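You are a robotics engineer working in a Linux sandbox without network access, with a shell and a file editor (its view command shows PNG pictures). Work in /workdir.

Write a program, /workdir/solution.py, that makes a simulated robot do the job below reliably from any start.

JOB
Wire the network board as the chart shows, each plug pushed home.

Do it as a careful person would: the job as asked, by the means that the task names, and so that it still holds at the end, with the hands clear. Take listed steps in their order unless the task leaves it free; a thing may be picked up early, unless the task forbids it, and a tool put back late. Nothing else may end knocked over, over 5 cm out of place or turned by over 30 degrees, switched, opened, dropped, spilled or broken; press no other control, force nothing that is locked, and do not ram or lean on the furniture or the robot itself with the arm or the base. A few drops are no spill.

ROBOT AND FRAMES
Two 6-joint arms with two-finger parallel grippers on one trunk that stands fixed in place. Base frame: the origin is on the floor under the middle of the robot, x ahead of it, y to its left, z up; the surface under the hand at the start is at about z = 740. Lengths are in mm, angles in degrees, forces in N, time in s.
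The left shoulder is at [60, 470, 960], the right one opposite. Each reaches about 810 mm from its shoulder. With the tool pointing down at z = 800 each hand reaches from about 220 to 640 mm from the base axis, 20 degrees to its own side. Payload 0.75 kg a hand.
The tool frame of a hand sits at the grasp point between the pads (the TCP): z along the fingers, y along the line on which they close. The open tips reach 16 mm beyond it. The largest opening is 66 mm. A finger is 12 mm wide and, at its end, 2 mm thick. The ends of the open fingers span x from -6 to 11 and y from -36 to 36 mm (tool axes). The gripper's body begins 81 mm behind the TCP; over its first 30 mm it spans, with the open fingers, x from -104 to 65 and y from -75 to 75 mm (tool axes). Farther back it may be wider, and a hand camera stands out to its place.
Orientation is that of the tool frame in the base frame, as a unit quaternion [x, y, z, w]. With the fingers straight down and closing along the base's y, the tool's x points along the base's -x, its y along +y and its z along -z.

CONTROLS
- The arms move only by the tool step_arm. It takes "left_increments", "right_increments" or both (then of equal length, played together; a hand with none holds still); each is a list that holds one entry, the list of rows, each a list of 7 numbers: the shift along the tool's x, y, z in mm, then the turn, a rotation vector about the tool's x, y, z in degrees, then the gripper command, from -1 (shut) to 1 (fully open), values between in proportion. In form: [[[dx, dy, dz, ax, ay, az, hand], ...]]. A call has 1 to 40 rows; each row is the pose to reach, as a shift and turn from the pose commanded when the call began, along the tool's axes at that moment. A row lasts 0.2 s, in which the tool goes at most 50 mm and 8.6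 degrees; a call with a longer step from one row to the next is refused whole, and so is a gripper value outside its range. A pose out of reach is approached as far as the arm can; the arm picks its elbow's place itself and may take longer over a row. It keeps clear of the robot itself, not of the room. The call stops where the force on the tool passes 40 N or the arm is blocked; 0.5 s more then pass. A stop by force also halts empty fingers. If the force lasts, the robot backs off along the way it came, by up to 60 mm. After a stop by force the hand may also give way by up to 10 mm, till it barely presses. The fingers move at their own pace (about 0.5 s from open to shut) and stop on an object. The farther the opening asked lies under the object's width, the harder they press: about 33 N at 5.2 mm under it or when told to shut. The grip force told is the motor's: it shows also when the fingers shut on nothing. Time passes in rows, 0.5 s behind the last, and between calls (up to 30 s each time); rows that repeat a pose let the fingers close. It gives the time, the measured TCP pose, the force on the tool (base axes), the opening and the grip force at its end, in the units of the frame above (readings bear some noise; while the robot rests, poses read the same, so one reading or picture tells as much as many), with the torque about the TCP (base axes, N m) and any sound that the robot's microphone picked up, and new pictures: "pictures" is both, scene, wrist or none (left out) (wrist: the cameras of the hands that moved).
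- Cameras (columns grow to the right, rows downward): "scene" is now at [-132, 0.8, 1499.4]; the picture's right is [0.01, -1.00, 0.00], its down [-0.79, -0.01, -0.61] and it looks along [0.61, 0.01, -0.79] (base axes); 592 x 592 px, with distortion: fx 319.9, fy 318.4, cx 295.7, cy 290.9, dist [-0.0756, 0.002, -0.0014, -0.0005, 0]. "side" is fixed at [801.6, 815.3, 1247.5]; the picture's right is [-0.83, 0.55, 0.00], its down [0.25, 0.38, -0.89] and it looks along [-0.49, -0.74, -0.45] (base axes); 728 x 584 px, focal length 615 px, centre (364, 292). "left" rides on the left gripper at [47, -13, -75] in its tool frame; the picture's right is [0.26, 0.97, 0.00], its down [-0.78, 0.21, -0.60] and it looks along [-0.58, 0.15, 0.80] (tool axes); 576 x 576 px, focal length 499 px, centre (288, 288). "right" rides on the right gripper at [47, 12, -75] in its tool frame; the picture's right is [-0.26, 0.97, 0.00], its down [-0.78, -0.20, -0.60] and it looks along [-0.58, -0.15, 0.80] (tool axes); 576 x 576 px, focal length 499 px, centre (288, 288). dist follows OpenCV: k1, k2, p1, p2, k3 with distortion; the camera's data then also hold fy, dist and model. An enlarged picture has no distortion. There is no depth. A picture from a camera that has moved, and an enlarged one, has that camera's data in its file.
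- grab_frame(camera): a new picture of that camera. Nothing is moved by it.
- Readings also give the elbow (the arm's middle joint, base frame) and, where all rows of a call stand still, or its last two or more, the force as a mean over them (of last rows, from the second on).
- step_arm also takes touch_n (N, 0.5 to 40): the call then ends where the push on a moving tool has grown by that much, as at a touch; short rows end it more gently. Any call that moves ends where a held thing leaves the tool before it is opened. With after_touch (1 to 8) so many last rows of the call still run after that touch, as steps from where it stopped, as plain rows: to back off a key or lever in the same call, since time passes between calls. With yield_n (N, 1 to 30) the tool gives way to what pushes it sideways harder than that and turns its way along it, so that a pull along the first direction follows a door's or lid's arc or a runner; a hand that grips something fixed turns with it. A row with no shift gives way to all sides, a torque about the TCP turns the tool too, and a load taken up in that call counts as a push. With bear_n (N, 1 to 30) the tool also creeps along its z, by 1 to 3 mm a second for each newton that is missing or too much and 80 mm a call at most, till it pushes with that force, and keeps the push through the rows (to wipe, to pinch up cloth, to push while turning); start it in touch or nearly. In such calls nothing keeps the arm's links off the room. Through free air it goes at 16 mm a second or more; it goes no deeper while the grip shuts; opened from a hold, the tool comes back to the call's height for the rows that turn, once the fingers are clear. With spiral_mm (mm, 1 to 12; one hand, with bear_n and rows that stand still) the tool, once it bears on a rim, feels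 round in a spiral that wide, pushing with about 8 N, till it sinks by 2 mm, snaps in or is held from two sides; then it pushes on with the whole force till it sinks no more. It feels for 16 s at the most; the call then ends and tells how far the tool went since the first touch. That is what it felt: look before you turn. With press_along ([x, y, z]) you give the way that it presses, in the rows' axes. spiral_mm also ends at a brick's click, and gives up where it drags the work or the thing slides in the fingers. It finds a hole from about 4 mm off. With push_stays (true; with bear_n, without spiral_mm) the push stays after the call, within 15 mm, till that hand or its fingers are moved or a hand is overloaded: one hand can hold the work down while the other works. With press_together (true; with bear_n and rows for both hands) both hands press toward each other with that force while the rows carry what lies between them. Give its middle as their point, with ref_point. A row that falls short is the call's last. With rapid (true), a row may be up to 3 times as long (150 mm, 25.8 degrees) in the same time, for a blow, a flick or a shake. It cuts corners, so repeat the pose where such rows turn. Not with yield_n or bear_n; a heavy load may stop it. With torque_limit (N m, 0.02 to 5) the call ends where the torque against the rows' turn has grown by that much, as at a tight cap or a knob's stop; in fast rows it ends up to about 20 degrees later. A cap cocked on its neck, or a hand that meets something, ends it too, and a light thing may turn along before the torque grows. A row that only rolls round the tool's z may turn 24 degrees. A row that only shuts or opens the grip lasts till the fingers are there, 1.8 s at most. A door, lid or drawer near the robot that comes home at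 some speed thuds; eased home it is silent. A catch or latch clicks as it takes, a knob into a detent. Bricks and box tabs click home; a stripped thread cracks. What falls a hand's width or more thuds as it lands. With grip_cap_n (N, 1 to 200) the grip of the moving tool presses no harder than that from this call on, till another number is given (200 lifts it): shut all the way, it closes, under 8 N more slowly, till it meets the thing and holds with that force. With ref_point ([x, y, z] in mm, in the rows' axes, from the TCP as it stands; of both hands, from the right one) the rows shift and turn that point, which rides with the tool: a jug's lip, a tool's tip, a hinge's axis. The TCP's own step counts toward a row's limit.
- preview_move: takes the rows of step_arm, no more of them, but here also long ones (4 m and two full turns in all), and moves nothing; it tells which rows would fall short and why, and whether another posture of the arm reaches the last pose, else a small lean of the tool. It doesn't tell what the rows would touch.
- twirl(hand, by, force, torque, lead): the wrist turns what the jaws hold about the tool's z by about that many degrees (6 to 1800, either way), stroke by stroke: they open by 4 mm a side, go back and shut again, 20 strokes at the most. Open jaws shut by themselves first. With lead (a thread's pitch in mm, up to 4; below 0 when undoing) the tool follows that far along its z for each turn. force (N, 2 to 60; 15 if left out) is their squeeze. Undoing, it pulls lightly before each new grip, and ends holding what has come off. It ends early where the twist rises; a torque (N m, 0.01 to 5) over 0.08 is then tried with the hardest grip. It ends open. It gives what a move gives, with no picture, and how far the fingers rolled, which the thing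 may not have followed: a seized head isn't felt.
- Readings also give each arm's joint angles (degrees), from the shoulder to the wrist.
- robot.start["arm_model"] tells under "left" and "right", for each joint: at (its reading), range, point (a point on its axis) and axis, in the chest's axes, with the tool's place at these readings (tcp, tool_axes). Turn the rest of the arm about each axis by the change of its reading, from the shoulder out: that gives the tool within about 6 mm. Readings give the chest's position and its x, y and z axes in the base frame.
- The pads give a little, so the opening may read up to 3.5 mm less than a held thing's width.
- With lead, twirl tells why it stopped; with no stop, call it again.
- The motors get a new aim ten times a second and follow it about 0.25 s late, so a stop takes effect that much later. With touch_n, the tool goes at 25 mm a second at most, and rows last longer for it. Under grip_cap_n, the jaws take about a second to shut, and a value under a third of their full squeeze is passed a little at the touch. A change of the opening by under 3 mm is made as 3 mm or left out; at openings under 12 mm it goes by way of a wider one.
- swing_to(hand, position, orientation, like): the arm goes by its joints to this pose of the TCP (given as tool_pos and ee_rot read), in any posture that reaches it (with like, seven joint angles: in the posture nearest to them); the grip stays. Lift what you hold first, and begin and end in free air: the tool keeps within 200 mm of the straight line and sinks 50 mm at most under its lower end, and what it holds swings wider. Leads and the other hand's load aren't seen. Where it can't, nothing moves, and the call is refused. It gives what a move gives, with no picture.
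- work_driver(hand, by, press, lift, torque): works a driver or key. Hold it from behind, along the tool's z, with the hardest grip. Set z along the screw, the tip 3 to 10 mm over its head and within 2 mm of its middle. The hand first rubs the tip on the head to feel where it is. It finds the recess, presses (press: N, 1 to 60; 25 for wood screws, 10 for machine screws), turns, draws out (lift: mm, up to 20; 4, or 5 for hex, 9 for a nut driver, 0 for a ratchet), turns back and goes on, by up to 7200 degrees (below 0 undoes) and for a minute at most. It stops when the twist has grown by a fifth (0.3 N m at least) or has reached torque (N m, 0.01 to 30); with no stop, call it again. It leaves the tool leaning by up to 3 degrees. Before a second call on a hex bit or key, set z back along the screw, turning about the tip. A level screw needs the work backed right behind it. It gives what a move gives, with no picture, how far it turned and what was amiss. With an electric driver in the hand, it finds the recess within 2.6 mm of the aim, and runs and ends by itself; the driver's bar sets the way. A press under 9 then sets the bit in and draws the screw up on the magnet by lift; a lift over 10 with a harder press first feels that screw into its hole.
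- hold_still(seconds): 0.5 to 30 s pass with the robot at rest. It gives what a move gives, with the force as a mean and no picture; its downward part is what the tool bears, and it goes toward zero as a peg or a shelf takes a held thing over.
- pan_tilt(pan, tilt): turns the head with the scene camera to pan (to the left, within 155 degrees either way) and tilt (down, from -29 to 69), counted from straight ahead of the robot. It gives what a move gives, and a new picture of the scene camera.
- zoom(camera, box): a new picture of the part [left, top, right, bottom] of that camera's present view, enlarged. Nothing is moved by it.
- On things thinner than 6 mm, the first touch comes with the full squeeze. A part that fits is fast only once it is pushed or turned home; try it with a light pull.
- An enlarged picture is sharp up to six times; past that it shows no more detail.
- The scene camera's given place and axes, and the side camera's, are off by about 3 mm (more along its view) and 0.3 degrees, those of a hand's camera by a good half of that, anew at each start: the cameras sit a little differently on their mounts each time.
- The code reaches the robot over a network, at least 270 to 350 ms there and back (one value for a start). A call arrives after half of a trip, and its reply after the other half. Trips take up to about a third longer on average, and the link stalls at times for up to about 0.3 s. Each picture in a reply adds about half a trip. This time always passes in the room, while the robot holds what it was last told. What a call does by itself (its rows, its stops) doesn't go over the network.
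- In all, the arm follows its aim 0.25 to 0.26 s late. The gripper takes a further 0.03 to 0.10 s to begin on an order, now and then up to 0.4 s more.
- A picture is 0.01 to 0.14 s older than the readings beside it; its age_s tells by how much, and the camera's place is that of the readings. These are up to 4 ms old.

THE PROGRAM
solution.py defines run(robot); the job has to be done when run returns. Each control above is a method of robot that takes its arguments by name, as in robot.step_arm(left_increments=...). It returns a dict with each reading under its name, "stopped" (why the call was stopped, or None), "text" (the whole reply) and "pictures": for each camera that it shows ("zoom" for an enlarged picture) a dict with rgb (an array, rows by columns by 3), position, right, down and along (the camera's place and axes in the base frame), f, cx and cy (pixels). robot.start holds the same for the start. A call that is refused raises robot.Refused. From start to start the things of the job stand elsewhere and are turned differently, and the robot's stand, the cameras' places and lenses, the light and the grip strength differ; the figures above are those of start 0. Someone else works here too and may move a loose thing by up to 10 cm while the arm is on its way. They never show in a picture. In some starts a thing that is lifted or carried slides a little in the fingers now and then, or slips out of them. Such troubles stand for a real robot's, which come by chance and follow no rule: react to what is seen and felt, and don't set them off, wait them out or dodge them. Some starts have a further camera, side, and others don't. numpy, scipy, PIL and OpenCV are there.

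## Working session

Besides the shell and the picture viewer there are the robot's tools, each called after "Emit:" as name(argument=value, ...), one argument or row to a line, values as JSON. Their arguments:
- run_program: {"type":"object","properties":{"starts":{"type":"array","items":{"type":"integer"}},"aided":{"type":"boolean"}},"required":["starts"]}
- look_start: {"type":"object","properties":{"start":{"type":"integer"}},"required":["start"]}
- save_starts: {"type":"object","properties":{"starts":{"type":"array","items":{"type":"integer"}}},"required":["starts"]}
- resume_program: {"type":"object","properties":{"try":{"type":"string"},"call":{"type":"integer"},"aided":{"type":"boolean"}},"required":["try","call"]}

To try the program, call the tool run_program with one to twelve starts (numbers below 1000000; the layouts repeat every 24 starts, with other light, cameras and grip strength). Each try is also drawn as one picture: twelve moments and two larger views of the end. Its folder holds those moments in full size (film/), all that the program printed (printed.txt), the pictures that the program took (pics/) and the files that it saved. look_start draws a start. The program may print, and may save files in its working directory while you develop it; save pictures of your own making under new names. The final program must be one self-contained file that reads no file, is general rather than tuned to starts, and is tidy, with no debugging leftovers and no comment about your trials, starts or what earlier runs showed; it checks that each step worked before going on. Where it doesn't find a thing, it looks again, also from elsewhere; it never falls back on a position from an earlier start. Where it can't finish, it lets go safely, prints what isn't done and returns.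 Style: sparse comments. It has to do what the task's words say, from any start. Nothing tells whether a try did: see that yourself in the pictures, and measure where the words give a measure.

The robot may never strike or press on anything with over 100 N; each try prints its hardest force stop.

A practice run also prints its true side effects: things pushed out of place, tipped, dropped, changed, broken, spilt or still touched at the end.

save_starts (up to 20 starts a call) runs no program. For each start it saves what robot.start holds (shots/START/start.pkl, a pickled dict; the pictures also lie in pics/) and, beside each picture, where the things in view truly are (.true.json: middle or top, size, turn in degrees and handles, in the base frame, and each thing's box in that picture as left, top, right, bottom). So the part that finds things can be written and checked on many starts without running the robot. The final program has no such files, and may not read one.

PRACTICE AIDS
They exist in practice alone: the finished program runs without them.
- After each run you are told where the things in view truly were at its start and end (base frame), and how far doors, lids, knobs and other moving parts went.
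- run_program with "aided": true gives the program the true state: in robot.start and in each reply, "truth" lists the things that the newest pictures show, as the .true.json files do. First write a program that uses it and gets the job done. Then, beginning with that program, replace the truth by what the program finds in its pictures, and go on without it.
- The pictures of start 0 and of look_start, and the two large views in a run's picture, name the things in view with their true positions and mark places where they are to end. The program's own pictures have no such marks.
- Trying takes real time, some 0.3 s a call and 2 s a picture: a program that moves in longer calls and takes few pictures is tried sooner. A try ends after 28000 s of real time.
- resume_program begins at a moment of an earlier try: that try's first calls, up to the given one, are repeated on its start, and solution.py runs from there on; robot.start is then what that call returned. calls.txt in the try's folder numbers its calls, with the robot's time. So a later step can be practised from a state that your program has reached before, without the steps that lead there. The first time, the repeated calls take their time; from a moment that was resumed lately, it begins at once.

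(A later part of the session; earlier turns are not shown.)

```bash
cd /workdir && ls -la src dev tmp | head -120 && wc -l src/*.py
```

```text
dev:
total 116
drwxr-xr-x 2 agent agent 4096 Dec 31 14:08 .
drwxr-xr-x 9 agent agent 4096 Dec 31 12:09 ..
-rw-r--r-- 1 agent agent 2131 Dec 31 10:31 base0.py
-rw-r--r-- 1 agent agent 6036 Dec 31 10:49 cal1.py
-rw-r--r-- 1 agent agent 5814 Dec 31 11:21 cal2.py
-rw-r--r-- 1 agent agent 2682 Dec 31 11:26 cal3.py
-rw-r--r-- 1 agent agent 1402 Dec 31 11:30 cal4.py
-rw-r--r-- 1 agent agent 2294 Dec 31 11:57 cal5.py
-rw-r--r-- 1 agent agent 1415 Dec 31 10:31 e1.py
-rw-r--r-- 1 agent agent  194 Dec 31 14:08 e10.py
-rw-r--r-- 1 agent agent 1636 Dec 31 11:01 e2.py
-rw-r--r-- 1 agent agent 5005 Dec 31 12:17 e3.py
-rw-r--r-- 1 agent agent  526 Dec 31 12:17 e3m.py
-rw-r--r-- 1 agent agent 1266 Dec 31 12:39 e4.py
-rw-r--r-- 1 agent agent 1792 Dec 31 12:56 e5.py
-rw-r--r-- 1 agent agent 1439 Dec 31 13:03 e6.py
-rw-r--r-- 1 agent agent 1148 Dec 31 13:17 e7.py
-rw-r--r-- 1 agent agent 3095 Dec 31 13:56 e8.py
-rw-r--r-- 1 agent agent 1614 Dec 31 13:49 e9.py
-rw-r--r-- 1 agent agent 1138 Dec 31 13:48 lag.py
-rw-r--r-- 1 agent agent 1101 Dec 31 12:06 lib.py
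-rw-r--r-- 1 agent agent  464 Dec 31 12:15 plug1.py
-rw-r--r-- 1 agent agent 2208 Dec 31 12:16 plug2.py
-rw-r--r-- 1 agent agent 1836 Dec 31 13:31 rec.py
-rw-r--r-- 1 agent agent 1145 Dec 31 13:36 show.py
-rw-r--r-- 1 agent agent  975 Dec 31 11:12 u.py

src:
total 68
drwxr-xr-x 2 agent agent  4096 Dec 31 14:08 .
drwxr-xr-x 9 agent agent  4096 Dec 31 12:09 ..
-rw-r--r-- 1 agent agent  9083 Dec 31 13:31 a_geom.py
-rw-r--r-- 1 agent agent  6556 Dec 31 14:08 b_models.py
-rw-r--r-- 1 agent agent 12703 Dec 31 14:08 c_arm.py
-rw-r--r-- 1 agent agent  4658 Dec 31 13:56 d_plan.py
-rw-r--r-- 1 agent agent 10935 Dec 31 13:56 e_skills.py
-rw-r--r-- 1 agent agent  2774 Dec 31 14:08 f_survey.py

tmp:
total 45036
drwxr-xr-x 2 agent agent    4096 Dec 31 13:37 .
drwxr-xr-x 9 agent agent    4096 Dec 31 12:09 ..
-rw-r--r-- 1 agent agent  101289 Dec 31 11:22 cal2.pkl
-rw-r--r-- 1 agent agent     628 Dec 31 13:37 ed.py
-rw-r--r-- 1 agent agent     588 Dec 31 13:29 h.py
-rw-r--r-- 1 agent agent     444 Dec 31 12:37 k.py
-rwxr-xr-x 1 agent agent     227 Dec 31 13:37 lg
-rw-r--r-- 1 agent agent 1672469 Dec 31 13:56 m.png
-rw-r--r-- 1 agent agent     541 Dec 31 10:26 mont.py
-rw-r--r-- 1 agent agent 1560401 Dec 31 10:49 o_000_left.png
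-rw-r--r-- 1 agent agent 1207982 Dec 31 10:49 o_000_right.png
-rw-r--r-- 1 agent agent 1520942 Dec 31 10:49 o_003_left.png
-rw-r--r-- 1 agent agent 1470572 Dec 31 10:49 o_005_left.png
-rw-r--r-- 1 agent agent 1315081 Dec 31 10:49 o_005_zoom.png
-rw-r--r-- 1 agent agent 1484374 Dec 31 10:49 o_006_left.png
-rw-r--r-- 1 agent agent 1214801 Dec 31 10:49 o_006_zoom.png
-rw-r--r-- 1 agent agent 1526156 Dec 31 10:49 o_007_left.png
-rw-r--r-- 1 agent agent 1226584 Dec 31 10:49 o_007_zoom.png
-rw-r--r-- 1 agent agent 1546321 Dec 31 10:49 o_008_left.png
-rw-r--r-- 1 agent agent 1531534 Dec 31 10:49 o_010_left.png
-rw-r--r-- 1 agent agent 1512012 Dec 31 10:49 o_011_left.png
-rw-r--r-- 1 agent agent 1534436 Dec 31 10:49 o_012_left.png
-rw-r--r-- 1 agent agent 1591134 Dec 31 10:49 o_013_left.png
-rw-r--r-- 1 agent agent 1614653 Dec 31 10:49 o_015_left.png
-rw-r--r-- 1 agent agent 1680208 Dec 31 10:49 o_016_left.png
-rw-r--r-- 1 agent agent 1110684 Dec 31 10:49 o_025_right.png
-rw-r--r-- 1 agent agent 1088210 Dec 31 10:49 o_027_right.png
-rw-r--r-- 1 agent agent 1141607 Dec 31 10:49 o_028_right.png
-rw-r--r-- 1 agent agent 1150816 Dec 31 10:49 o_029_right.png
-rw-r--r-- 1 agent agent 1148314 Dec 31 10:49 o_030_right.png
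-rw-r--r-- 1 agent agent 1124893 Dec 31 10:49 o_032_right.png
-rw-r--r-- 1 agent agent 1130566 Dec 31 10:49 o_033_right.png
-rw-r--r-- 1 agent agent 1161511 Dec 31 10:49 o_034_right.png
-rw-r--r-- 1 agent agent 1342617 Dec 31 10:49 o_035_right.png
-rw-r--r-- 1 agent agent 1254237 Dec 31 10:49 o_037_right.png
-rw-r--r-- 1 agent agent 1251456 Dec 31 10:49 o_038_right.png
-rw-r--r-- 1 agent agent     898 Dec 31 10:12 ov.py
-rw-r--r-- 1 agent agent 3874344 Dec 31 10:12 ov0.png
-rw-r--r-- 1 agent agent 3916018 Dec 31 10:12 ov1.png
-rw-r--r-- 1 agent agent    5426 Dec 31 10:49 poses.pkl
-rw-r--r-- 1 agent agent     533 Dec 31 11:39 r.py
  210 src/a_geom.py
  141 src/b_models.py
  269 src/c_arm.py
   93 src/d_plan.py
  242 src/e_skills.py
   50 src/f_survey.py
 1005 total
```

```bash
cd /workdir && cat src/a_geom.py src/b_models.py
```

```text
"""Wires the network board: finds the leads, then plugs each end in under the hand cameras' guidance."""
import cv2
import numpy as np
from scipy import ndimage
from scipy.optimize import least_squares
from scipy.spatial import cKDTree
from scipy.spatial.transform import Rotation

TABLE_Z = 740.0


# ---------------------------------------------------------------- geometry

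def rigid(axes=np.eye(3), at=(0, 0, 0)):
    pose = np.eye(4)
    pose[:3, :3], pose[:3, 3] = axes, at
    return pose


def shift(x=0.0, y=0.0, z=0.0):
    return rigid(at=(x, y, z))


def turn(x=0.0, y=0.0, z=0.0):
    return rigid(cv2.Rodrigues(np.radians([x, y, z]))[0])


def twist(six):
    """The pose given by a shift (mm) and a rotation vector (degrees)."""
    return shift(*six[:3]) @ turn(*six[3:])


def untwist(pose):
    return np.r_[pose[:3, 3], Rotation.from_matrix(pose[:3, :3]).as_rotvec(degrees=True)]


def inverse(pose):
    return rigid(pose[:3, :3].T, -pose[:3, :3].T @ pose[:3, 3])


def carry(pose, points):
    return np.asarray(points, float) @ pose[:3, :3].T + pose[:3, 3]


def norm(vectors):
    return np.linalg.norm(vectors, axis=-1)


def unit(vectors):
    return vectors / (norm(vectors)[..., None] + 1e-12)


def wrap(angle):
    return (angle + 180) % 360 - 180


def heading(direction):
    return np.degrees(np.arctan2(direction[1], direction[0]))


def sample(image, pixels):
    """The image at fractional (column, row) places; zero outside it."""
    flat = np.asarray(pixels, np.float32).reshape(-1, 2)
    rows = np.pad(flat, ((0, 1024 - len(flat) % 1024), (0, 0))).reshape(-1, 1024, 2)
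    values = cv2.remap(image, rows, None, cv2.INTER_LINEAR).reshape(-1, *image.shape[2:])
    return values[:len(flat)].reshape(np.shape(pixels)[:-1] + image.shape[2:])


# ---------------------------------------------------------------- fitting edge models to pictures

class View:
    """A picture with its pinhole camera; `free` marks the pixels that the gripper does not cover."""

    def __init__(self, picture):
        self.rgb = cv2.GaussianBlur(np.asarray(picture["rgb"], np.float32), (0, 0), 0.7)
        self.focal = np.array([picture["f"], picture.get("fy", picture["f"])])
        self.centre = np.array([picture["cx"], picture["cy"]]) - 0.5
        u, _, v = np.linalg.svd(np.array([picture[k] for k in ("right", "down", "along")], float).T)
        self.pose = rigid(u @ v, picture["position"])
        self.free = np.zeros(self.rgb.shape[:2], np.float32)
        self.free[2:-2, 2:-2] = 1

    def pixels(self, points):
        """Where points in the camera's own frame show."""
        depth = points[..., 2:]
        return np.where(depth > 10, points[..., :2] / np.maximum(depth, 10) * self.focal + self.centre, -1e4)

    def project(self, points):
        return self.pixels(carry(inverse(self.pose), points))

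    def shows(self, pixels):
        return sample(self.free, pixels) > 0.99

    def hide(self, outline):
        cv2.fillPoly(self.free, [np.int32(outline)], 0)
        cv2.polylines(self.free, [np.int32(outline)], True, 0, 6)


class Edges:
    """Points on edges with their tangents. Seen along the tangent, the picture is brighter on the left
    where sign is 1 and darker where it is -1; 0 stands for either. Weight 0 is for coarse search only."""

    def __init__(self, rows):
        self.rows = np.asarray(rows, float).reshape(-1, 9)
        self.points, self.tangents = self.rows[:, :3], self.rows[:, 3:6]
        self.sign, self.weight, self.part = self.rows[:, 6:].T

    def only(self, keep):
        return Edges(self.rows[keep])

    def seen(self, view, in_camera):
        at = view.pixels(carry(in_camera, self.points))
        way = unit(view.pixels(carry(in_camera, self.points + 0.1 * self.tangents)) - at)
        return at, np.stack([way[:, 1], -way[:, 0]], -1)


def edge_line(start, end, step, sign, weight, part=-1):
    start, end = np.array(start, float), np.array(end, float)
    count = max(2, int(norm(end - start) / step))
    return [[*(start + (end - start) * t), *unit(end - start), sign, weight, part]
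            for t in np.linspace(0, 1, count + 2)[1:-1]]


def find_edges(view, edges, in_camera, reach):
    """For each model point, the best step in the picture within reach across the edge."""
    at, normal = edges.seen(view, in_camera)
    steps = np.arange(-reach - 1.5, reach + 1.51, 0.5)
    line = at[:, None] + normal[:, None] * steps[:, None]
    colour = sample(view.rgb, line)
    change = colour[:, 4:] - colour[:, :-4]
    rise = np.where(edges.sign[:, None] == 0, norm(change) / 1.73, change.mean(2) * edges.sign[:, None])
    free = view.shows(line)
    before, here, after = rise[:, :-2], rise[:, 1:-1], rise[:, 2:]
    peaks = (here >= before) & (here >= after) & free[:, :-6] & free[:, 6:] & (here > 4)
    merit = np.where(peaks, np.sqrt(np.abs(here)) * np.exp(-0.5 * (steps[3:-3] / reach) ** 2), 0)
    pick = np.arange(len(at)), merit.argmax(1)
    fine = 0.25 * (before[pick] - after[pick]) / np.minimum(before[pick] - 2 * here[pick] + after[pick], -1e-6)
    offset = steps[3:-3][pick[1]] + np.clip(fine, -0.5, 0.5)
    return at + normal * offset[:, None], normal, merit[pick] > 0, view.shows(at)


class Fit:
    """Robust fit of parameters x, so that the model at place(x) lies on the edges of one or more views.
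    model(view, in_camera) gives the edges; spread is the prior's width round zero."""

    def __init__(self, views, model, place, spread, start=None, reaches=(6, 4, 3, 2, 2), noise=1.0):
        spread = np.asarray(spread, float)
        x = np.zeros(len(spread)) if start is None else np.array(start, float)
        for reach in reaches:
            matches, parts, hits = [], [], []
            for view in views:
                to_camera = inverse(view.pose)
                edges = model(view, to_camera @ place(x))
                edges = edges.only(edges.weight > 0)
                at, normal, found, shown = find_edges(view, edges, to_camera @ place(x), reach)
                found &= shown
                matches.append((view, to_camera, edges.only(found), at[found], normal[found]))
                parts.append(edges.part[shown])
                hits.append(found[shown])

            def misses(x):
                pose = place(x)
                return np.concatenate([((view.pixels(carry(to_camera @ pose, edges.points)) - at) * normal).sum(1)
                                       for view, to_camera, edges, at, normal in matches])

            trust = np.concatenate([m[2].weight for m in matches]) / noise
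            for _ in range(3):
                miss = misses(x)
                slope = np.stack([(misses(x + 0.01 * e) - miss) / 0.01 for e in np.eye(len(x))], 1)
                weight = trust ** 2 / (1 + (miss / (0.3 * reach)) ** 2) ** 2
                self.certainty = slope.T @ (slope * weight[:, None])
                x -= np.linalg.solve(self.certainty + np.diag(spread ** -2),
                                     slope.T @ (weight * miss) + x / spread ** 2)
        self.x, self.pose = x, place(x)
        self.part, self.hit = np.concatenate(parts), np.concatenate(hits)
        self.hit[self.hit.copy()] = np.abs(misses(x)) < 0.5 * reaches[-1]

    def support(self, *parts):
        """The share of these parts' visible edge points that the picture bears out."""
        chosen = np.isin(self.part, parts) if parts else np.ones(len(self.hit), bool)
        return self.hit[chosen].sum() / max(chosen.sum(), 1)


def gradients(view, blur):
    """Unit-like gradient of brightness, and the structure tensor of colour for edges of either sign."""
    colour = np.log(cv2.GaussianBlur(view.rgb, (0, 0), blur) + 15)
    gx, gy = (cv2.Sobel(colour, -1, *order) / 8 for order in ((1, 0), (0, 1)))
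    free = cv2.erode(view.free, np.ones((5, 5)))
    power = (gx ** 2 + gy ** 2).mean(2) + (0.025 / blur) ** 2
    signed = [g.mean(2) / np.sqrt(power) for g in (gx, gy)]
    unsigned = [(gx * gx - gy * gy).mean(2) / power, 2 * (gx * gy).mean(2) / power]
    return np.stack(signed + unsigned) * free


def slide(view, field, edges, in_camera, reach, step=2):
    """The shift in the picture that best lays the edges on the gradient field, and its score."""
    at, normal = edges.seen(view, in_camera)
    field, reach = field[:, ::step, ::step], int(reach / step)
    at = np.rint(at / step).astype(int)
    near = ((at >= -reach) & (at < np.array(field.shape[:0:-1]) + reach)).all(1)
    padded = np.pad(field, ((0, 0), (2 * reach, 2 * reach), (2 * reach, 2 * reach)))
    score = np.zeros((2 * reach + 1, 2 * reach + 1), np.float32)
    for (col, row), (a, b), sign in zip(at[near] + reach, normal[near].tolist(), edges.sign[near].tolist()):
        patch = padded[:, row:row + 2 * reach + 1, col:col + 2 * reach + 1]
        if sign:
            score += sign * a * patch[0] + sign * b * patch[1]
        else:
            score += 0.7 * (a * a - b * b) * patch[2] + 1.4 * a * b * patch[3]
    row, col = np.unravel_index(score.argmax(), score.shape)
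    return float(score.max()), (np.array([col, row]) - reach) * step


# ---------------------------------------------------------------- the board
# Board frame: origin on the table below the socket faces, x into the sockets, y to the left, z up.

SOCKET_Z = 32.2
SOCKET_Y = (293, 250, 177, 136, 95, 53, -18, -60, -102, -172, -216, -289)
NETWORK_SOCKETS = (1, 2, 4, 5, 9, 11)
DARK_SOCKETS = (2, 3, 4, 5, 9, 10)
BOXES = (  # left, right, height, depth, and the vents' front, back, left, right
    (320, 220, 60.0, 114.2, 51.9, 103.7, 306, 234),
    (204, 24, 58.0, 123.6, 47.9, 113.4, 179, 49),
    (10, -130, 56.0, 98.9, 50.6, 88.4, -10, -110),
    (-144, -244, 79.6, 119.1, 45.7, 109.1, -158, -230),
    (-257, -321, 52.0, 71.2, 51.0, 60.6, -267, -313))


def board_edges():
    rows = []
    for socket, y in enumerate(SOCKET_Y):
        frame_sign = -1 if socket in DARK_SOCKETS else 1
        if socket in NETWORK_SOCKETS:
            for a, b, z, sign in ((6.5, 4.5, SOCKET_Z, 1), (9.55, 8.6, SOCKET_Z + 0.26, frame_sign)):
                corners = [(0, y + a, z + b), (0, y - a, z + b), (0, y - a, z - b), (0, y + a, z - b)]
                for k in range(4):
                    rows += edge_line(corners[k - 1], corners[k], 2.2 * b / 4.5, sign, 1, socket)
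        else:
            for radius, sign in ((3.2, 1), (6.55, frame_sign)):
                rows += [[0, y + radius * np.cos(t), SOCKET_Z + radius * np.sin(t), 0, -np.sin(t), np.cos(t),
                          sign, 1, socket] for t in np.arange(16) * np.pi / 8]
    rows += edge_line((-1, 335, 2.2), (-1, -335, 2.2), 7.5, 1, 0.5)
    for y in (335, -335):
        rows += edge_line((60, y, 13.6), (0, y, 13.6), 7.5, 0, 0.3)
    for left, right, height, depth, front, back, vent_left, vent_right in BOXES:
        rows += edge_line((depth, left, height - 0.6), (depth, right, height - 0.6), 8, 0, 0.5)
        rows += edge_line((front, vent_left, height), (front, vent_right, height), 12, -1, 0.3)
        rows += edge_line((back, vent_left, height), (back, vent_right, height), 12, 1, 0.3)
        rows += edge_line((0.7, left, height - 0.7), (0.7, right, height - 0.7), 8, 0, 0)
        for y in (left, right):
            rows += edge_line((0, y, 14), (0, y, height), 7.5, 0, 0)
            rows += edge_line((0, y, height), (depth, y, height), 13, 0, 0)
    return Edges(rows)


BOARD = board_edges()


def board_pose(place):
    return shift(place[0], place[1], TABLE_Z + 2) @ turn(z=place[2])


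def socket_pose(board, socket):
    return board @ shift(0, SOCKET_Y[socket], SOCKET_Z)


def search(view, field, edges, in_camera, rolls, depths, reach):
    """Coarse search over the camera's roll, distance and aim; gives the model's best pose in the camera."""
    tries = [turn(z=roll) @ shift(z=depth) @ in_camera for roll in rolls for depth in depths]
    found = [slide(view, field, edges, pose, reach) for pose in tries]
    best = int(np.argmax([score for score, _ in found]))
    across, down = np.degrees(found[best][1] / view.focal)
    return turn(-down, across) @ tries[best]


# ---------------------------------------------------------------- the fingers

FINGER = np.array([(12.85, 13.24, -9.0), (8.47, 0.14, 16.11), (-1.65, -0.13, 15.42), (-14.16, 3.38, -19.0)])


def finger_outlines(opening):
    return [(side, (FINGER + (0, opening / 2, 0)) * (1, side, 1)) for side in (1, -1)]


def finger_edges(opening):
    return Edges([row for side, line in finger_outlines(opening) for start, end in zip(line, line[1:])
                  for row in edge_line(start, end, 1.5, -side, 1)])


def hide_fingers(view, tool, opening):
    for _, line in finger_outlines(opening):
        outer, back, front, inner = view.project(carry(tool, line))
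        view.hide([back + 3000 * unit(outer - back), back, front, front + 3000 * unit(inner - front)])


# ---------------------------------------------------------------- the plugs
# Plug frame: origin in the middle of the shoulder where the nose leaves the body, x along the nose, z up.

def ring(x, radius):
    return [(x, radius * np.cos(t), radius * np.sin(t)) for t in np.arange(40) * np.pi / 20]


def oblong(x, half_y, half_z):
    return [(x, a * half_y, b * half_z) for a in (1, -1) for b in (1, -1)]


def rounded_box(length, half_y, half_z, radius):
    octant = unit(np.array([(a, b, 4.0 - a - b) for a in range(5) for b in range(5 - a)]))
    corner = np.array([length / 2, half_y, half_z]) + radius * (octant - 1)
    return np.concatenate([corner * (a, b, c) for a in (1, -1) for b in (1, -1) for c in (1, -1)]) - (length / 2, 0, 0)


NOSE, BODY, BOOT = range(3)


class Shape:
    """A plug as three convex solids, one behind the other."""

    def __init__(self, nose, body, boot):
        self.solids = [np.array(solid, float) for solid in (nose, body, boot)]
        self.nose = self.solids[NOSE][:, 0].max()
        self.body, self.tail = -self.solids[BODY][:, 0].min(), -self.solids[BOOT][:, 0].min()
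        self.width, self.height = 2 * self.solids[BODY][:, 1:].max(0)

    def hulls(self, view, in_camera):
        for solid in self.solids:
            pixels = np.float32(view.pixels(carry(in_camera, solid)))
            order = cv2.convexHull(pixels, returnPoints=False)[:, 0]
            yield solid[order], pixels[order]

    def edges(self, view, in_camera):
        """The visible outlines of the three solids."""
        hulls = list(self.hulls(view, in_camera))
        from_behind = inverse(in_camera)[0, 3] < 0
        hidden_by = ((BODY,), (BOOT,), (BODY,)) if from_behind else ((), (NOSE, BOOT), (BODY,))
        rows = []
        for part, (corners, pixels) in enumerate(hulls):
            sides = np.roll(corners, -1, 0) - corners
            ends = np.r_[0, np.cumsum(norm(np.roll(pixels, -1, 0) - pixels))]
            places = np.interp(np.arange(2, min(ends[-1], 1500), 4.0), ends, np.arange(len(ends)))
            side = places.astype(int)
            points = corners[side] + sides[side] * (places - side)[:, None]
            for point, tangent, pixel in zip(points, unit(sides[side]), view.pixels(carry(in_camera, points)).tolist()):
                if all(cv2.pointPolygonTest(hulls[other][1], pixel, True) < -2 for other in hidden_by[part]):
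                    rows.append([*point, *tangent, 0, 1, part])
        return Edges(rows)


NETWORK = Shape(oblong(0, 4, 6.1) + oblong(10, 4, 6.1) + oblong(12, 3.2, 5.2), rounded_box(24, 6.5, 7.5, 1.6),
                ring(-24, 4.3) + ring(-36, 2.8))
POWER = Shape(ring(0, 2.75) + ring(7.7, 2.75) + ring(9.5, 1.65), ring(0, 5.45) + ring(-23.4, 5.45),
              ring(-23.4, 4.45) + ring(-35.8, 2.4))
```

```bash
cd /workdir && cat src/c_arm.py src/d_plan.py
```

```text
# ---------------------------------------------------------------- the arms

JOINTS = [0, 1, 3, 4, 5, 6]
WRIST = shift(z=-200)
PLAY = np.array([0.28, 0.5, 0.3, 0.1, 0.1, 0.08])  # degrees by which friction makes each joint trail
GIVE = np.array([0.78, 0.25, 0.215, 1.1, 0.5, 1.0])  # degrees per newton metre
STRAIGHT = 12  # a wrist bent by fewer degrees may leave this zone turned either way
OFFSET_SPREAD = np.array([1.2, 0.8, 0.9, 3.5, 1.8, 2.5])


class Setback(Exception):
    """A step did not work; it may be tried again."""


def aim(yaw, pitch):
    """The hand pointing down, then leaning forward by pitch toward the heading yaw."""
    return turn(z=yaw) @ turn(y=180 - pitch)


class Arm:
    """One arm. Poses are where the hand truly is: the readings corrected by the rig's joint offsets."""

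    def __init__(self, rig, side):
        self.rig, self.side = rig, side
        self.outward = 1 if side == "left" else -1
        self.slot = slice(0, 6) if side == "left" else slice(6, 12)
        model = rig.now["arm_model"][side]
        self.chest = rigid(np.array(rig.now["chest axes"]).T, rig.now["chest position"])
        self.zero, self.limits, self.points, self.axes = (
            np.array(model[key], float)[JOINTS] for key in ("at", "range", "point", "axis"))
        self.tip = rigid(Rotation.from_matrix(np.array(model["tool_axes"]).T).as_matrix(), model["tcp"])
        self.shoulder = carry(self.chest, self.points[0])
        self.command, self.lead, self.grip = self.reading, np.zeros(6), 1.0
        self.mount = inverse(self.reading) @ View(rig.now["pictures"][side]).pose

    def read(self, name):
        return np.array(self.rig.now[f"{self.side}_{name}"], float)

    @property
    def reading(self):
        return rigid(Rotation.from_quat(self.read("ee_rot")).as_matrix(), self.read("tool_pos"))

    @property
    def offsets(self):
        return self.rig.state[self.slot]

    @property
    def joints(self):
        return self.solve(self.reading, self.read("joint angles")[JOINTS]) + self.offsets

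    @property
    def pose(self):
        return self.chain(self.joints)[0]

    def chain(self, joints):
        """The tool's pose, and each joint's axis and a point on it."""
        pose, axes, points = self.chest, [], []
        for axis, point, angle in zip(self.axes, self.points, joints - self.zero):
            axes.append(pose[:3, :3] @ axis)
            points.append(carry(pose, point))
            spin = cv2.Rodrigues(axis * np.radians(angle))[0]
            pose = pose @ rigid(spin, point - spin @ point)
        return pose @ self.tip, np.array(axes), np.array(points)

    def radial(self, pose):
        """The level line from the shoulder to the wrist."""
        return ((pose @ WRIST)[:3, 3] - self.shoulder) * (1, 1, 0)

    def solve(self, pose, joints):
        """The joint angles nearest to the given ones that reach the pose, as far as it can be reached."""
        joints = np.array(joints, float)
        for _ in range(25):
            now, axes, points = self.chain(joints)
            wrist = (now @ WRIST)[:3, 3]
            miss = np.r_[(pose @ WRIST)[:3, 3] - wrist, 5 * untwist(pose @ inverse(now))[3:]]
            if norm(miss) < 0.05:
                break
            slope = np.vstack([np.radians(np.cross(axes, wrist - points)).T, 5 * axes.T])
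            step = np.linalg.solve(slope.T @ slope + 0.01 * np.eye(6), slope.T @ miss).reshape(2, 3)
            joints += (step / np.maximum(1, norm(step) / 40)[:, None]).ravel()
            joints[2] = np.clip(joints[2], 20, 175)
        return joints

    def posture(self, pose):
        """The joint angles for a pose, with the wrist turned the easier way; None if out of reach."""
        joints = self.solve(pose, (30, 10, 110, 0, 50, 30))
        ways = [wrap(joints), wrap(joints * (1, 1, 1, 1, -1, 1) + (0, 0, 0, 180, 0, 180))]
        ways = [way for way in ways if (way > self.limits[:, 0] + 6).all() and (way < self.limits[:, 1] - 6).all()]
        if not ways or joints[1] < -30 or norm(untwist(inverse(pose) @ self.chain(joints)[0])) > 1:
            return None
        return min(ways, key=lambda way: abs(way[3]) + 0.3 * abs(way[5]))

    def path(self, start, goal, pace):
        """Joint angles, row by row, that ease the tool along a line, bent outward where the arm would fold up."""
        ends = [self.chain(joints)[0] for joints in (start, goal)]
        here, there = (pose[:3, 3] for pose in ends)
        least = min(330, *(norm(self.radial(pose)) for pose in ends))
        count = int(np.ceil(1.6 * max(norm(there - here) / pace, norm(goal - start) / 8, 0.1)))
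        rows = []
        for share in (1 - np.cos(np.linspace(0, np.pi, count + 1)[1:])) / 2:
            joints = start + share * (goal - start)
            for _ in range(4):
                pose, axes, points = self.chain(joints)
                slope = np.radians(np.cross(axes, pose[:3, 3] - points))[:3]
                miss = here + share * (there - here) - pose[:3, 3]
                radial = self.radial(shift(*miss) @ pose)
                miss += unit(radial) * max(0, least - norm(radial))
                joints[:3] += np.linalg.solve(slope @ slope.T + 0.3 * np.eye(3), slope @ miss)
            rows.append(joints)
        return rows

    def send(self, commands, look=False, rest=0, **options):
        """Plays commanded poses as rows, split as finely and into as many calls as the robot asks."""
        poses = [self.command]
        for command in commands:
            last = poses[-1]
            step = untwist(inverse(last) @ command)
            count = int(max(norm(step[:3]) / 45, norm(step[3:]) / 8)) + 1
            poses += [last @ twist(step * (k + 1) / count) for k in range(count)]
        poses = poses[1:] + poses[-1:] * rest
        while poses:
            batch, poses = poses[:40], poses[40:]
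            if look and not poses:
                options["pictures"] = "wrist"
            self.rig.play({self: batch}, **options)
        return self.view(self.rig.now["pictures"][self.side]) if look else None

    def swing(self, joints):
        """A short move by the joints."""
        pose = self.chain(joints - self.offsets)[0]
        self.rig.call("swing_to", hand=self.side, position=pose[:3, 3].tolist(),
                      orientation=Rotation.from_matrix(pose[:3, :3]).as_quat().tolist(),
                      like=np.insert(joints - self.offsets, 2, 0).tolist())
        self.command = pose
        self.rig.check()

    def follow(self, path, afresh=False, **options):
        """Moves along joint angles, leading each joint by its play in the way that it is going."""
        last = self.joints
        bias = self.solve(self.command, last - self.offsets) + self.offsets - last - self.lead
        commands = []
        for row, joints in enumerate(path):
            self.lead, last = np.clip(self.lead + 5 * (joints - last), -PLAY, PLAY), joints
            kept = 1 - (row + 1) / len(path) if afresh else 1
            commands.append(self.chain(joints - self.offsets + self.lead + kept * bias)[0])
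        return self.send(commands, **options)

    def glide(self, pose, pace=8.0, **options):
        """A short move that keeps the arm's posture."""
        start = self.joints
        return self.follow(self.path(start, self.solve(pose, start), pace), **options)

    def travel(self, *poses, pace=35.0, **options):
        """A long move through free air, by way of these poses; it swings across the straight wrist."""
        path = [self.joints]
        for pose in poses:
            goal = self.posture(pose)
            if goal is None:
                raise Setback(f"the {self.side} arm cannot reach {pose[:3, 3].round()}")
            path += self.path(path[-1], goal, pace)
        rows = []
        for last, joints in zip(path, path[1:]):
            if abs(last[4]) < STRAIGHT and (abs(joints[4]) >= STRAIGHT or joints is path[-1]):
                self.follow(rows, afresh=True)
                self.swing(joints)
                rows = []
            elif abs(last[4]) >= STRAIGHT:
                rows.append(joints)
        return self.follow(rows, afresh=True, **options)

    def rise(self, height, **options):
        return self.glide(shift(z=height) @ self.pose, pace=15, afresh=True, **options)

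        self.grip = float(np.clip(opening / 33 - 1, -1, 1))

    def jaws(self, opening, rest=3, **options):
        self.set_grip(opening)
        return self.send([], rest=rest, **options)

    def view(self, picture):
        view, pose = View(picture), self.pose
        view.pose = pose @ self.mount
        hide_fingers(view, pose, self.read("opening"))
        return view

    def find_mount(self):
        """Finds from the fingers' outline where the camera sits on the hand."""
        view = View(self.rig.now["pictures"][self.side])
        view.pose, edges = np.eye(4), finger_edges(self.read("opening"))
        field, in_camera = gradients(view, 2), inverse(self.mount)
        rough = search(view, field, edges, in_camera, [0], range(-6, 7, 2), 40)
        start = np.r_[carry(in_camera, FINGER[1]) - carry(rough, FINGER[1]), 0, 0, 0]
        fit = Fit([view], lambda *_: edges, lambda x: inverse(twist(x)) @ in_camera,
                  [1.6] * 3 + [0.17] * 3, start, (12, 8, 6, 4, 3, 2))
        if fit.support() > 0.7:
            self.mount = inverse(fit.pose)
        return fit.support() > 0.7


class Rig:
    """The robot, with a Kalman filter over both arms' joint offsets and the board's place and heading."""

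    def __init__(self, robot):
        self.robot, self.now = robot, robot.start
        self.state = np.zeros(15)
        self.cover = np.diag(np.r_[OFFSET_SPREAD, OFFSET_SPREAD, 6, 6, 0.5] ** 2)
        self.arms = self.left, self.right = Arm(self, "left"), Arm(self, "right")

    def call(self, control, **arguments):
        try:
            reply = getattr(self.robot, control)(**arguments)
        except self.robot.Refused as refusal:
            raise Setback(f"{control} was refused: {refusal}") from refusal
        if "left_tool_pos" in reply:
            self.now = reply
        return reply

    def play(self, commands, **options):
        """One call with the commanded poses of one arm or both."""
        for arm, poses in commands.items():
            rows = [[*untwist(inverse(arm.command) @ pose).tolist(), arm.grip] for pose in poses]
            options[f"{arm.side}_increments"] = [rows]
        self.call("step_arm", **options)
        for arm, poses in commands.items():
            arm.command = poses[-1]
        self.check()

    def check(self):
        """After a stop, both arms are commanded to where they stand."""
        if self.now["stopped"] or "out of reach" in self.now["text"]:
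            for arm in self.arms:
                arm.command = arm.reading
            raise Setback(self.now["stopped"] or "a pose was out of reach")

    @property
    def board(self):
        return board_pose(self.state[12:])

    def sight_board(self, arm, view, wide=False, least=0.45):
        """Fits the board in a hand's picture and, if the fit is sound, learns from it."""
        readings = arm.joints - arm.offsets

        def in_camera(change):
            state = self.state + change[:15]
            hand = arm.chain(readings + state[arm.slot])[0] @ twist(change[15:])
            return inverse(hand @ arm.mount) @ board_pose(state[12:])

        expected = in_camera(np.zeros(21))
        slope = np.stack([untwist(in_camera(0.01 * e) @ inverse(expected)) / 0.01 for e in np.eye(21)], 1)
        drift = np.r_[np.zeros(12), 0.2, 0.2, 0.03, 0.3, 0.3, 0.3, 0.2, 0.2, 0.2]
        drift[arm.slot] = 0.06 * OFFSET_SPREAD
        cover = np.pad(self.cover, (0, 6)) + np.diag(drift ** 2)
        root = np.linalg.cholesky(slope @ cover @ slope.T)
        rough = expected
        if wide:
            field = gradients(view, 2)
            rough = search(view, field, BOARD, rough, np.arange(-7.5, 7.6, 1.5), range(-12, 13, 6), 80)
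            rough = search(view, field, BOARD, rough, (-1, 0, 1), (-4, 0, 4), 14)
        fit = Fit([view], lambda *_: BOARD, lambda x: view.pose @ twist(root @ x) @ expected, np.ones(6),
                  np.linalg.solve(root, untwist(rough @ inverse(expected))), (10, 8, 6, 4, 3, 2), noise=1.5)
        if fit.support() >= least:
            gain = np.linalg.solve(root, slope @ cover).T
            self.state = self.state + (gain @ fit.x)[:15]
            self.cover = (cover - gain @ (np.eye(6) - np.linalg.inv(fit.certainty + np.eye(6))) @ gain.T)[:15, :15]
            fit.pose = arm.pose @ arm.mount @ inverse(view.pose) @ fit.pose
        return fit


# ---------------------------------------------------------------- choosing grips

PICK_OPENING = 28
PUSH_PITCHES = (30, 35, 40, 45, 25)
REGRIP_PITCHES = (30, 20, 10, 40)
FINGERTIP = shift(8, 0, 16)
PLATE = np.array([[(-500, -900, 790), (179, 900, 829)]])
BOARD_BLOCKS = np.array([[(-1, -335, -50), (139, 335, 14)], [(105, 24, -50), (139, 204, 150)],
                         [(5, 350, -50), (300, 700, 98)]]
                        + [[(0, right, -50), (depth, left, height)] for left, right, height, depth, *_ in BOXES])


def hand_points(opening):
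    fingers = [(x, side * (opening / 2 + thick), z) for side in (1, -1) for z, thick, span in (
        (16, 2, (-2, 9)), (2, 8, (-7, 12)), (-12, 15, (-13, 15)), (-28, 22, (-21, 20)),
        (-45, 29, (-31, 0, 31)), (-60, 29, (-31, 0, 31))) for x in span]
    rail = [(x, y, z) for x in (-25, 28) for y in np.linspace(-76, 76, 9) for z in (-74, -100)]
    cameras = [(x, y, z) for y in (-25, 0, 25)
               for x, z in ((61, -78), (50, -72), (-118, -115), (-108, -96), (-75, -110), (-75, -140))]
    wrist = [(x, y, z) for x in (-30, 25) for y in (-30, 30) for z in (-130, -165, -200, -235)]
    return np.array(fingers + rail + cameras + wrist)


def gap_to(blocks, points):
    outside = np.maximum(blocks[:, 0] - points[:, None], points[:, None] - blocks[:, 1])
    return (norm(np.maximum(outside, 0)) + np.minimum(outside.max(-1), 0)).min()


def clearance(tool, opening, board):
    """How far the hand stays from the board, from what stands beside it and from the robot's own plate."""
    points = carry(tool, hand_points(opening))
    above_leads = points[hand_points(opening)[:, 2] < -50, 2].min() - TABLE_Z - 15
    return min(above_leads, gap_to(PLATE, points), gap_to(BOARD_BLOCKS, carry(inverse(board), points)))


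def hands_apart(tool, other):
    return cKDTree(carry(tool, hand_points(15))).query(carry(other, hand_points(15)))[0].min()


def level(pose, shape):
    """A plug's pose without its tilt and roll, the middle of its body kept in place."""
    return shift(*carry(pose, (-shape.body / 2, 0, 0))) @ turn(z=heading(pose[:3, 0])) @ shift(shape.body / 2)


def hold(shape, pitch, lean=0, depth=None):
    """The tool in the plug's frame; with no depth given, the fingertips go as deep as the table lets them."""
    if depth is None:
        tilt = np.radians(pitch)
        depth = (5.4 - abs(lean) / 10 - 5.3 * abs(np.sin(tilt))) / np.cos(tilt)
    return shift(-shape.body / 2 - 1) @ turn(x=lean) @ aim(0, pitch) @ shift(-3, 0, depth - 16)


def can_reach(arm, *tools):
    return all(arm.posture(tool) is not None for tool in tools)


def push_pitches(arm, shape, socket):
    """The pitches of the hand with which this arm can push a plug into the socket."""
    tools = {pitch: socket @ shift(30) @ hold(shape, pitch) for pitch in PUSH_PITCHES}
    return [pitch for pitch, tool in tools.items() if can_reach(arm, tool) and arm.posture(tool)[2] > 32]


def grips(arm, shape, pose, pitches):
    """The ways (cost, pitch, lean) in which this arm can take a plug off the table, best first."""
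    found, pose = [], level(pose, shape)
    for rank, pitch in enumerate(pitches):
        for lean in (0, 8, -8, 16, -16, 24, -24):
            tool = pose @ hold(shape, pitch, lean)
            gap = clearance(tool, PICK_OPENING, arm.rig.board)
            if gap > 2 and can_reach(arm, tool, pose @ turn(x=lean) @ shift(-20, 0, 40) @ hold(shape, pitch)):
                _, _, elbow, _, wrist, _ = arm.posture(tool)
                cost = rank + abs(lean) / 4 + max(0, 10 - gap) + max(0, 15 - abs(wrist)) / 2 + max(0, 45 - elbow) / 2
                found.append((cost, pitch, lean))
                if gap > 10:
                    break
    return sorted(found)


def brace_pose(arm, socket, pusher):
    """Where this arm's fingertips press on a box, as near to the socket as the pushing hand allows."""
    spots = [(45, y, height) for left, right, height, *_ in BOXES for y in np.arange(right + 22, left - 21, 10)]
    for spot in sorted(spots, key=lambda spot: abs(spot[1] - SOCKET_Y[socket])):
        point = carry(arm.rig.board, spot)
        yaw = heading(point - arm.shoulder)
        for pitch in (20, 30, 40):
            tool = shift(*point) @ aim(yaw, pitch) @ inverse(FINGERTIP)
            if ((spot[1] - SOCKET_Y[socket]) * arm.outward > 100 and hands_apart(tool, pusher) > 45
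                    and clearance(shift(z=20) @ tool, 0, arm.rig.board) > 15
                    and can_reach(arm, tool) and (arm.posture(tool)[[2, 4]] > (40, 15)).all()):
                return tool
    raise Setback(f"the {arm.side} hand finds no place to hold the board")
```

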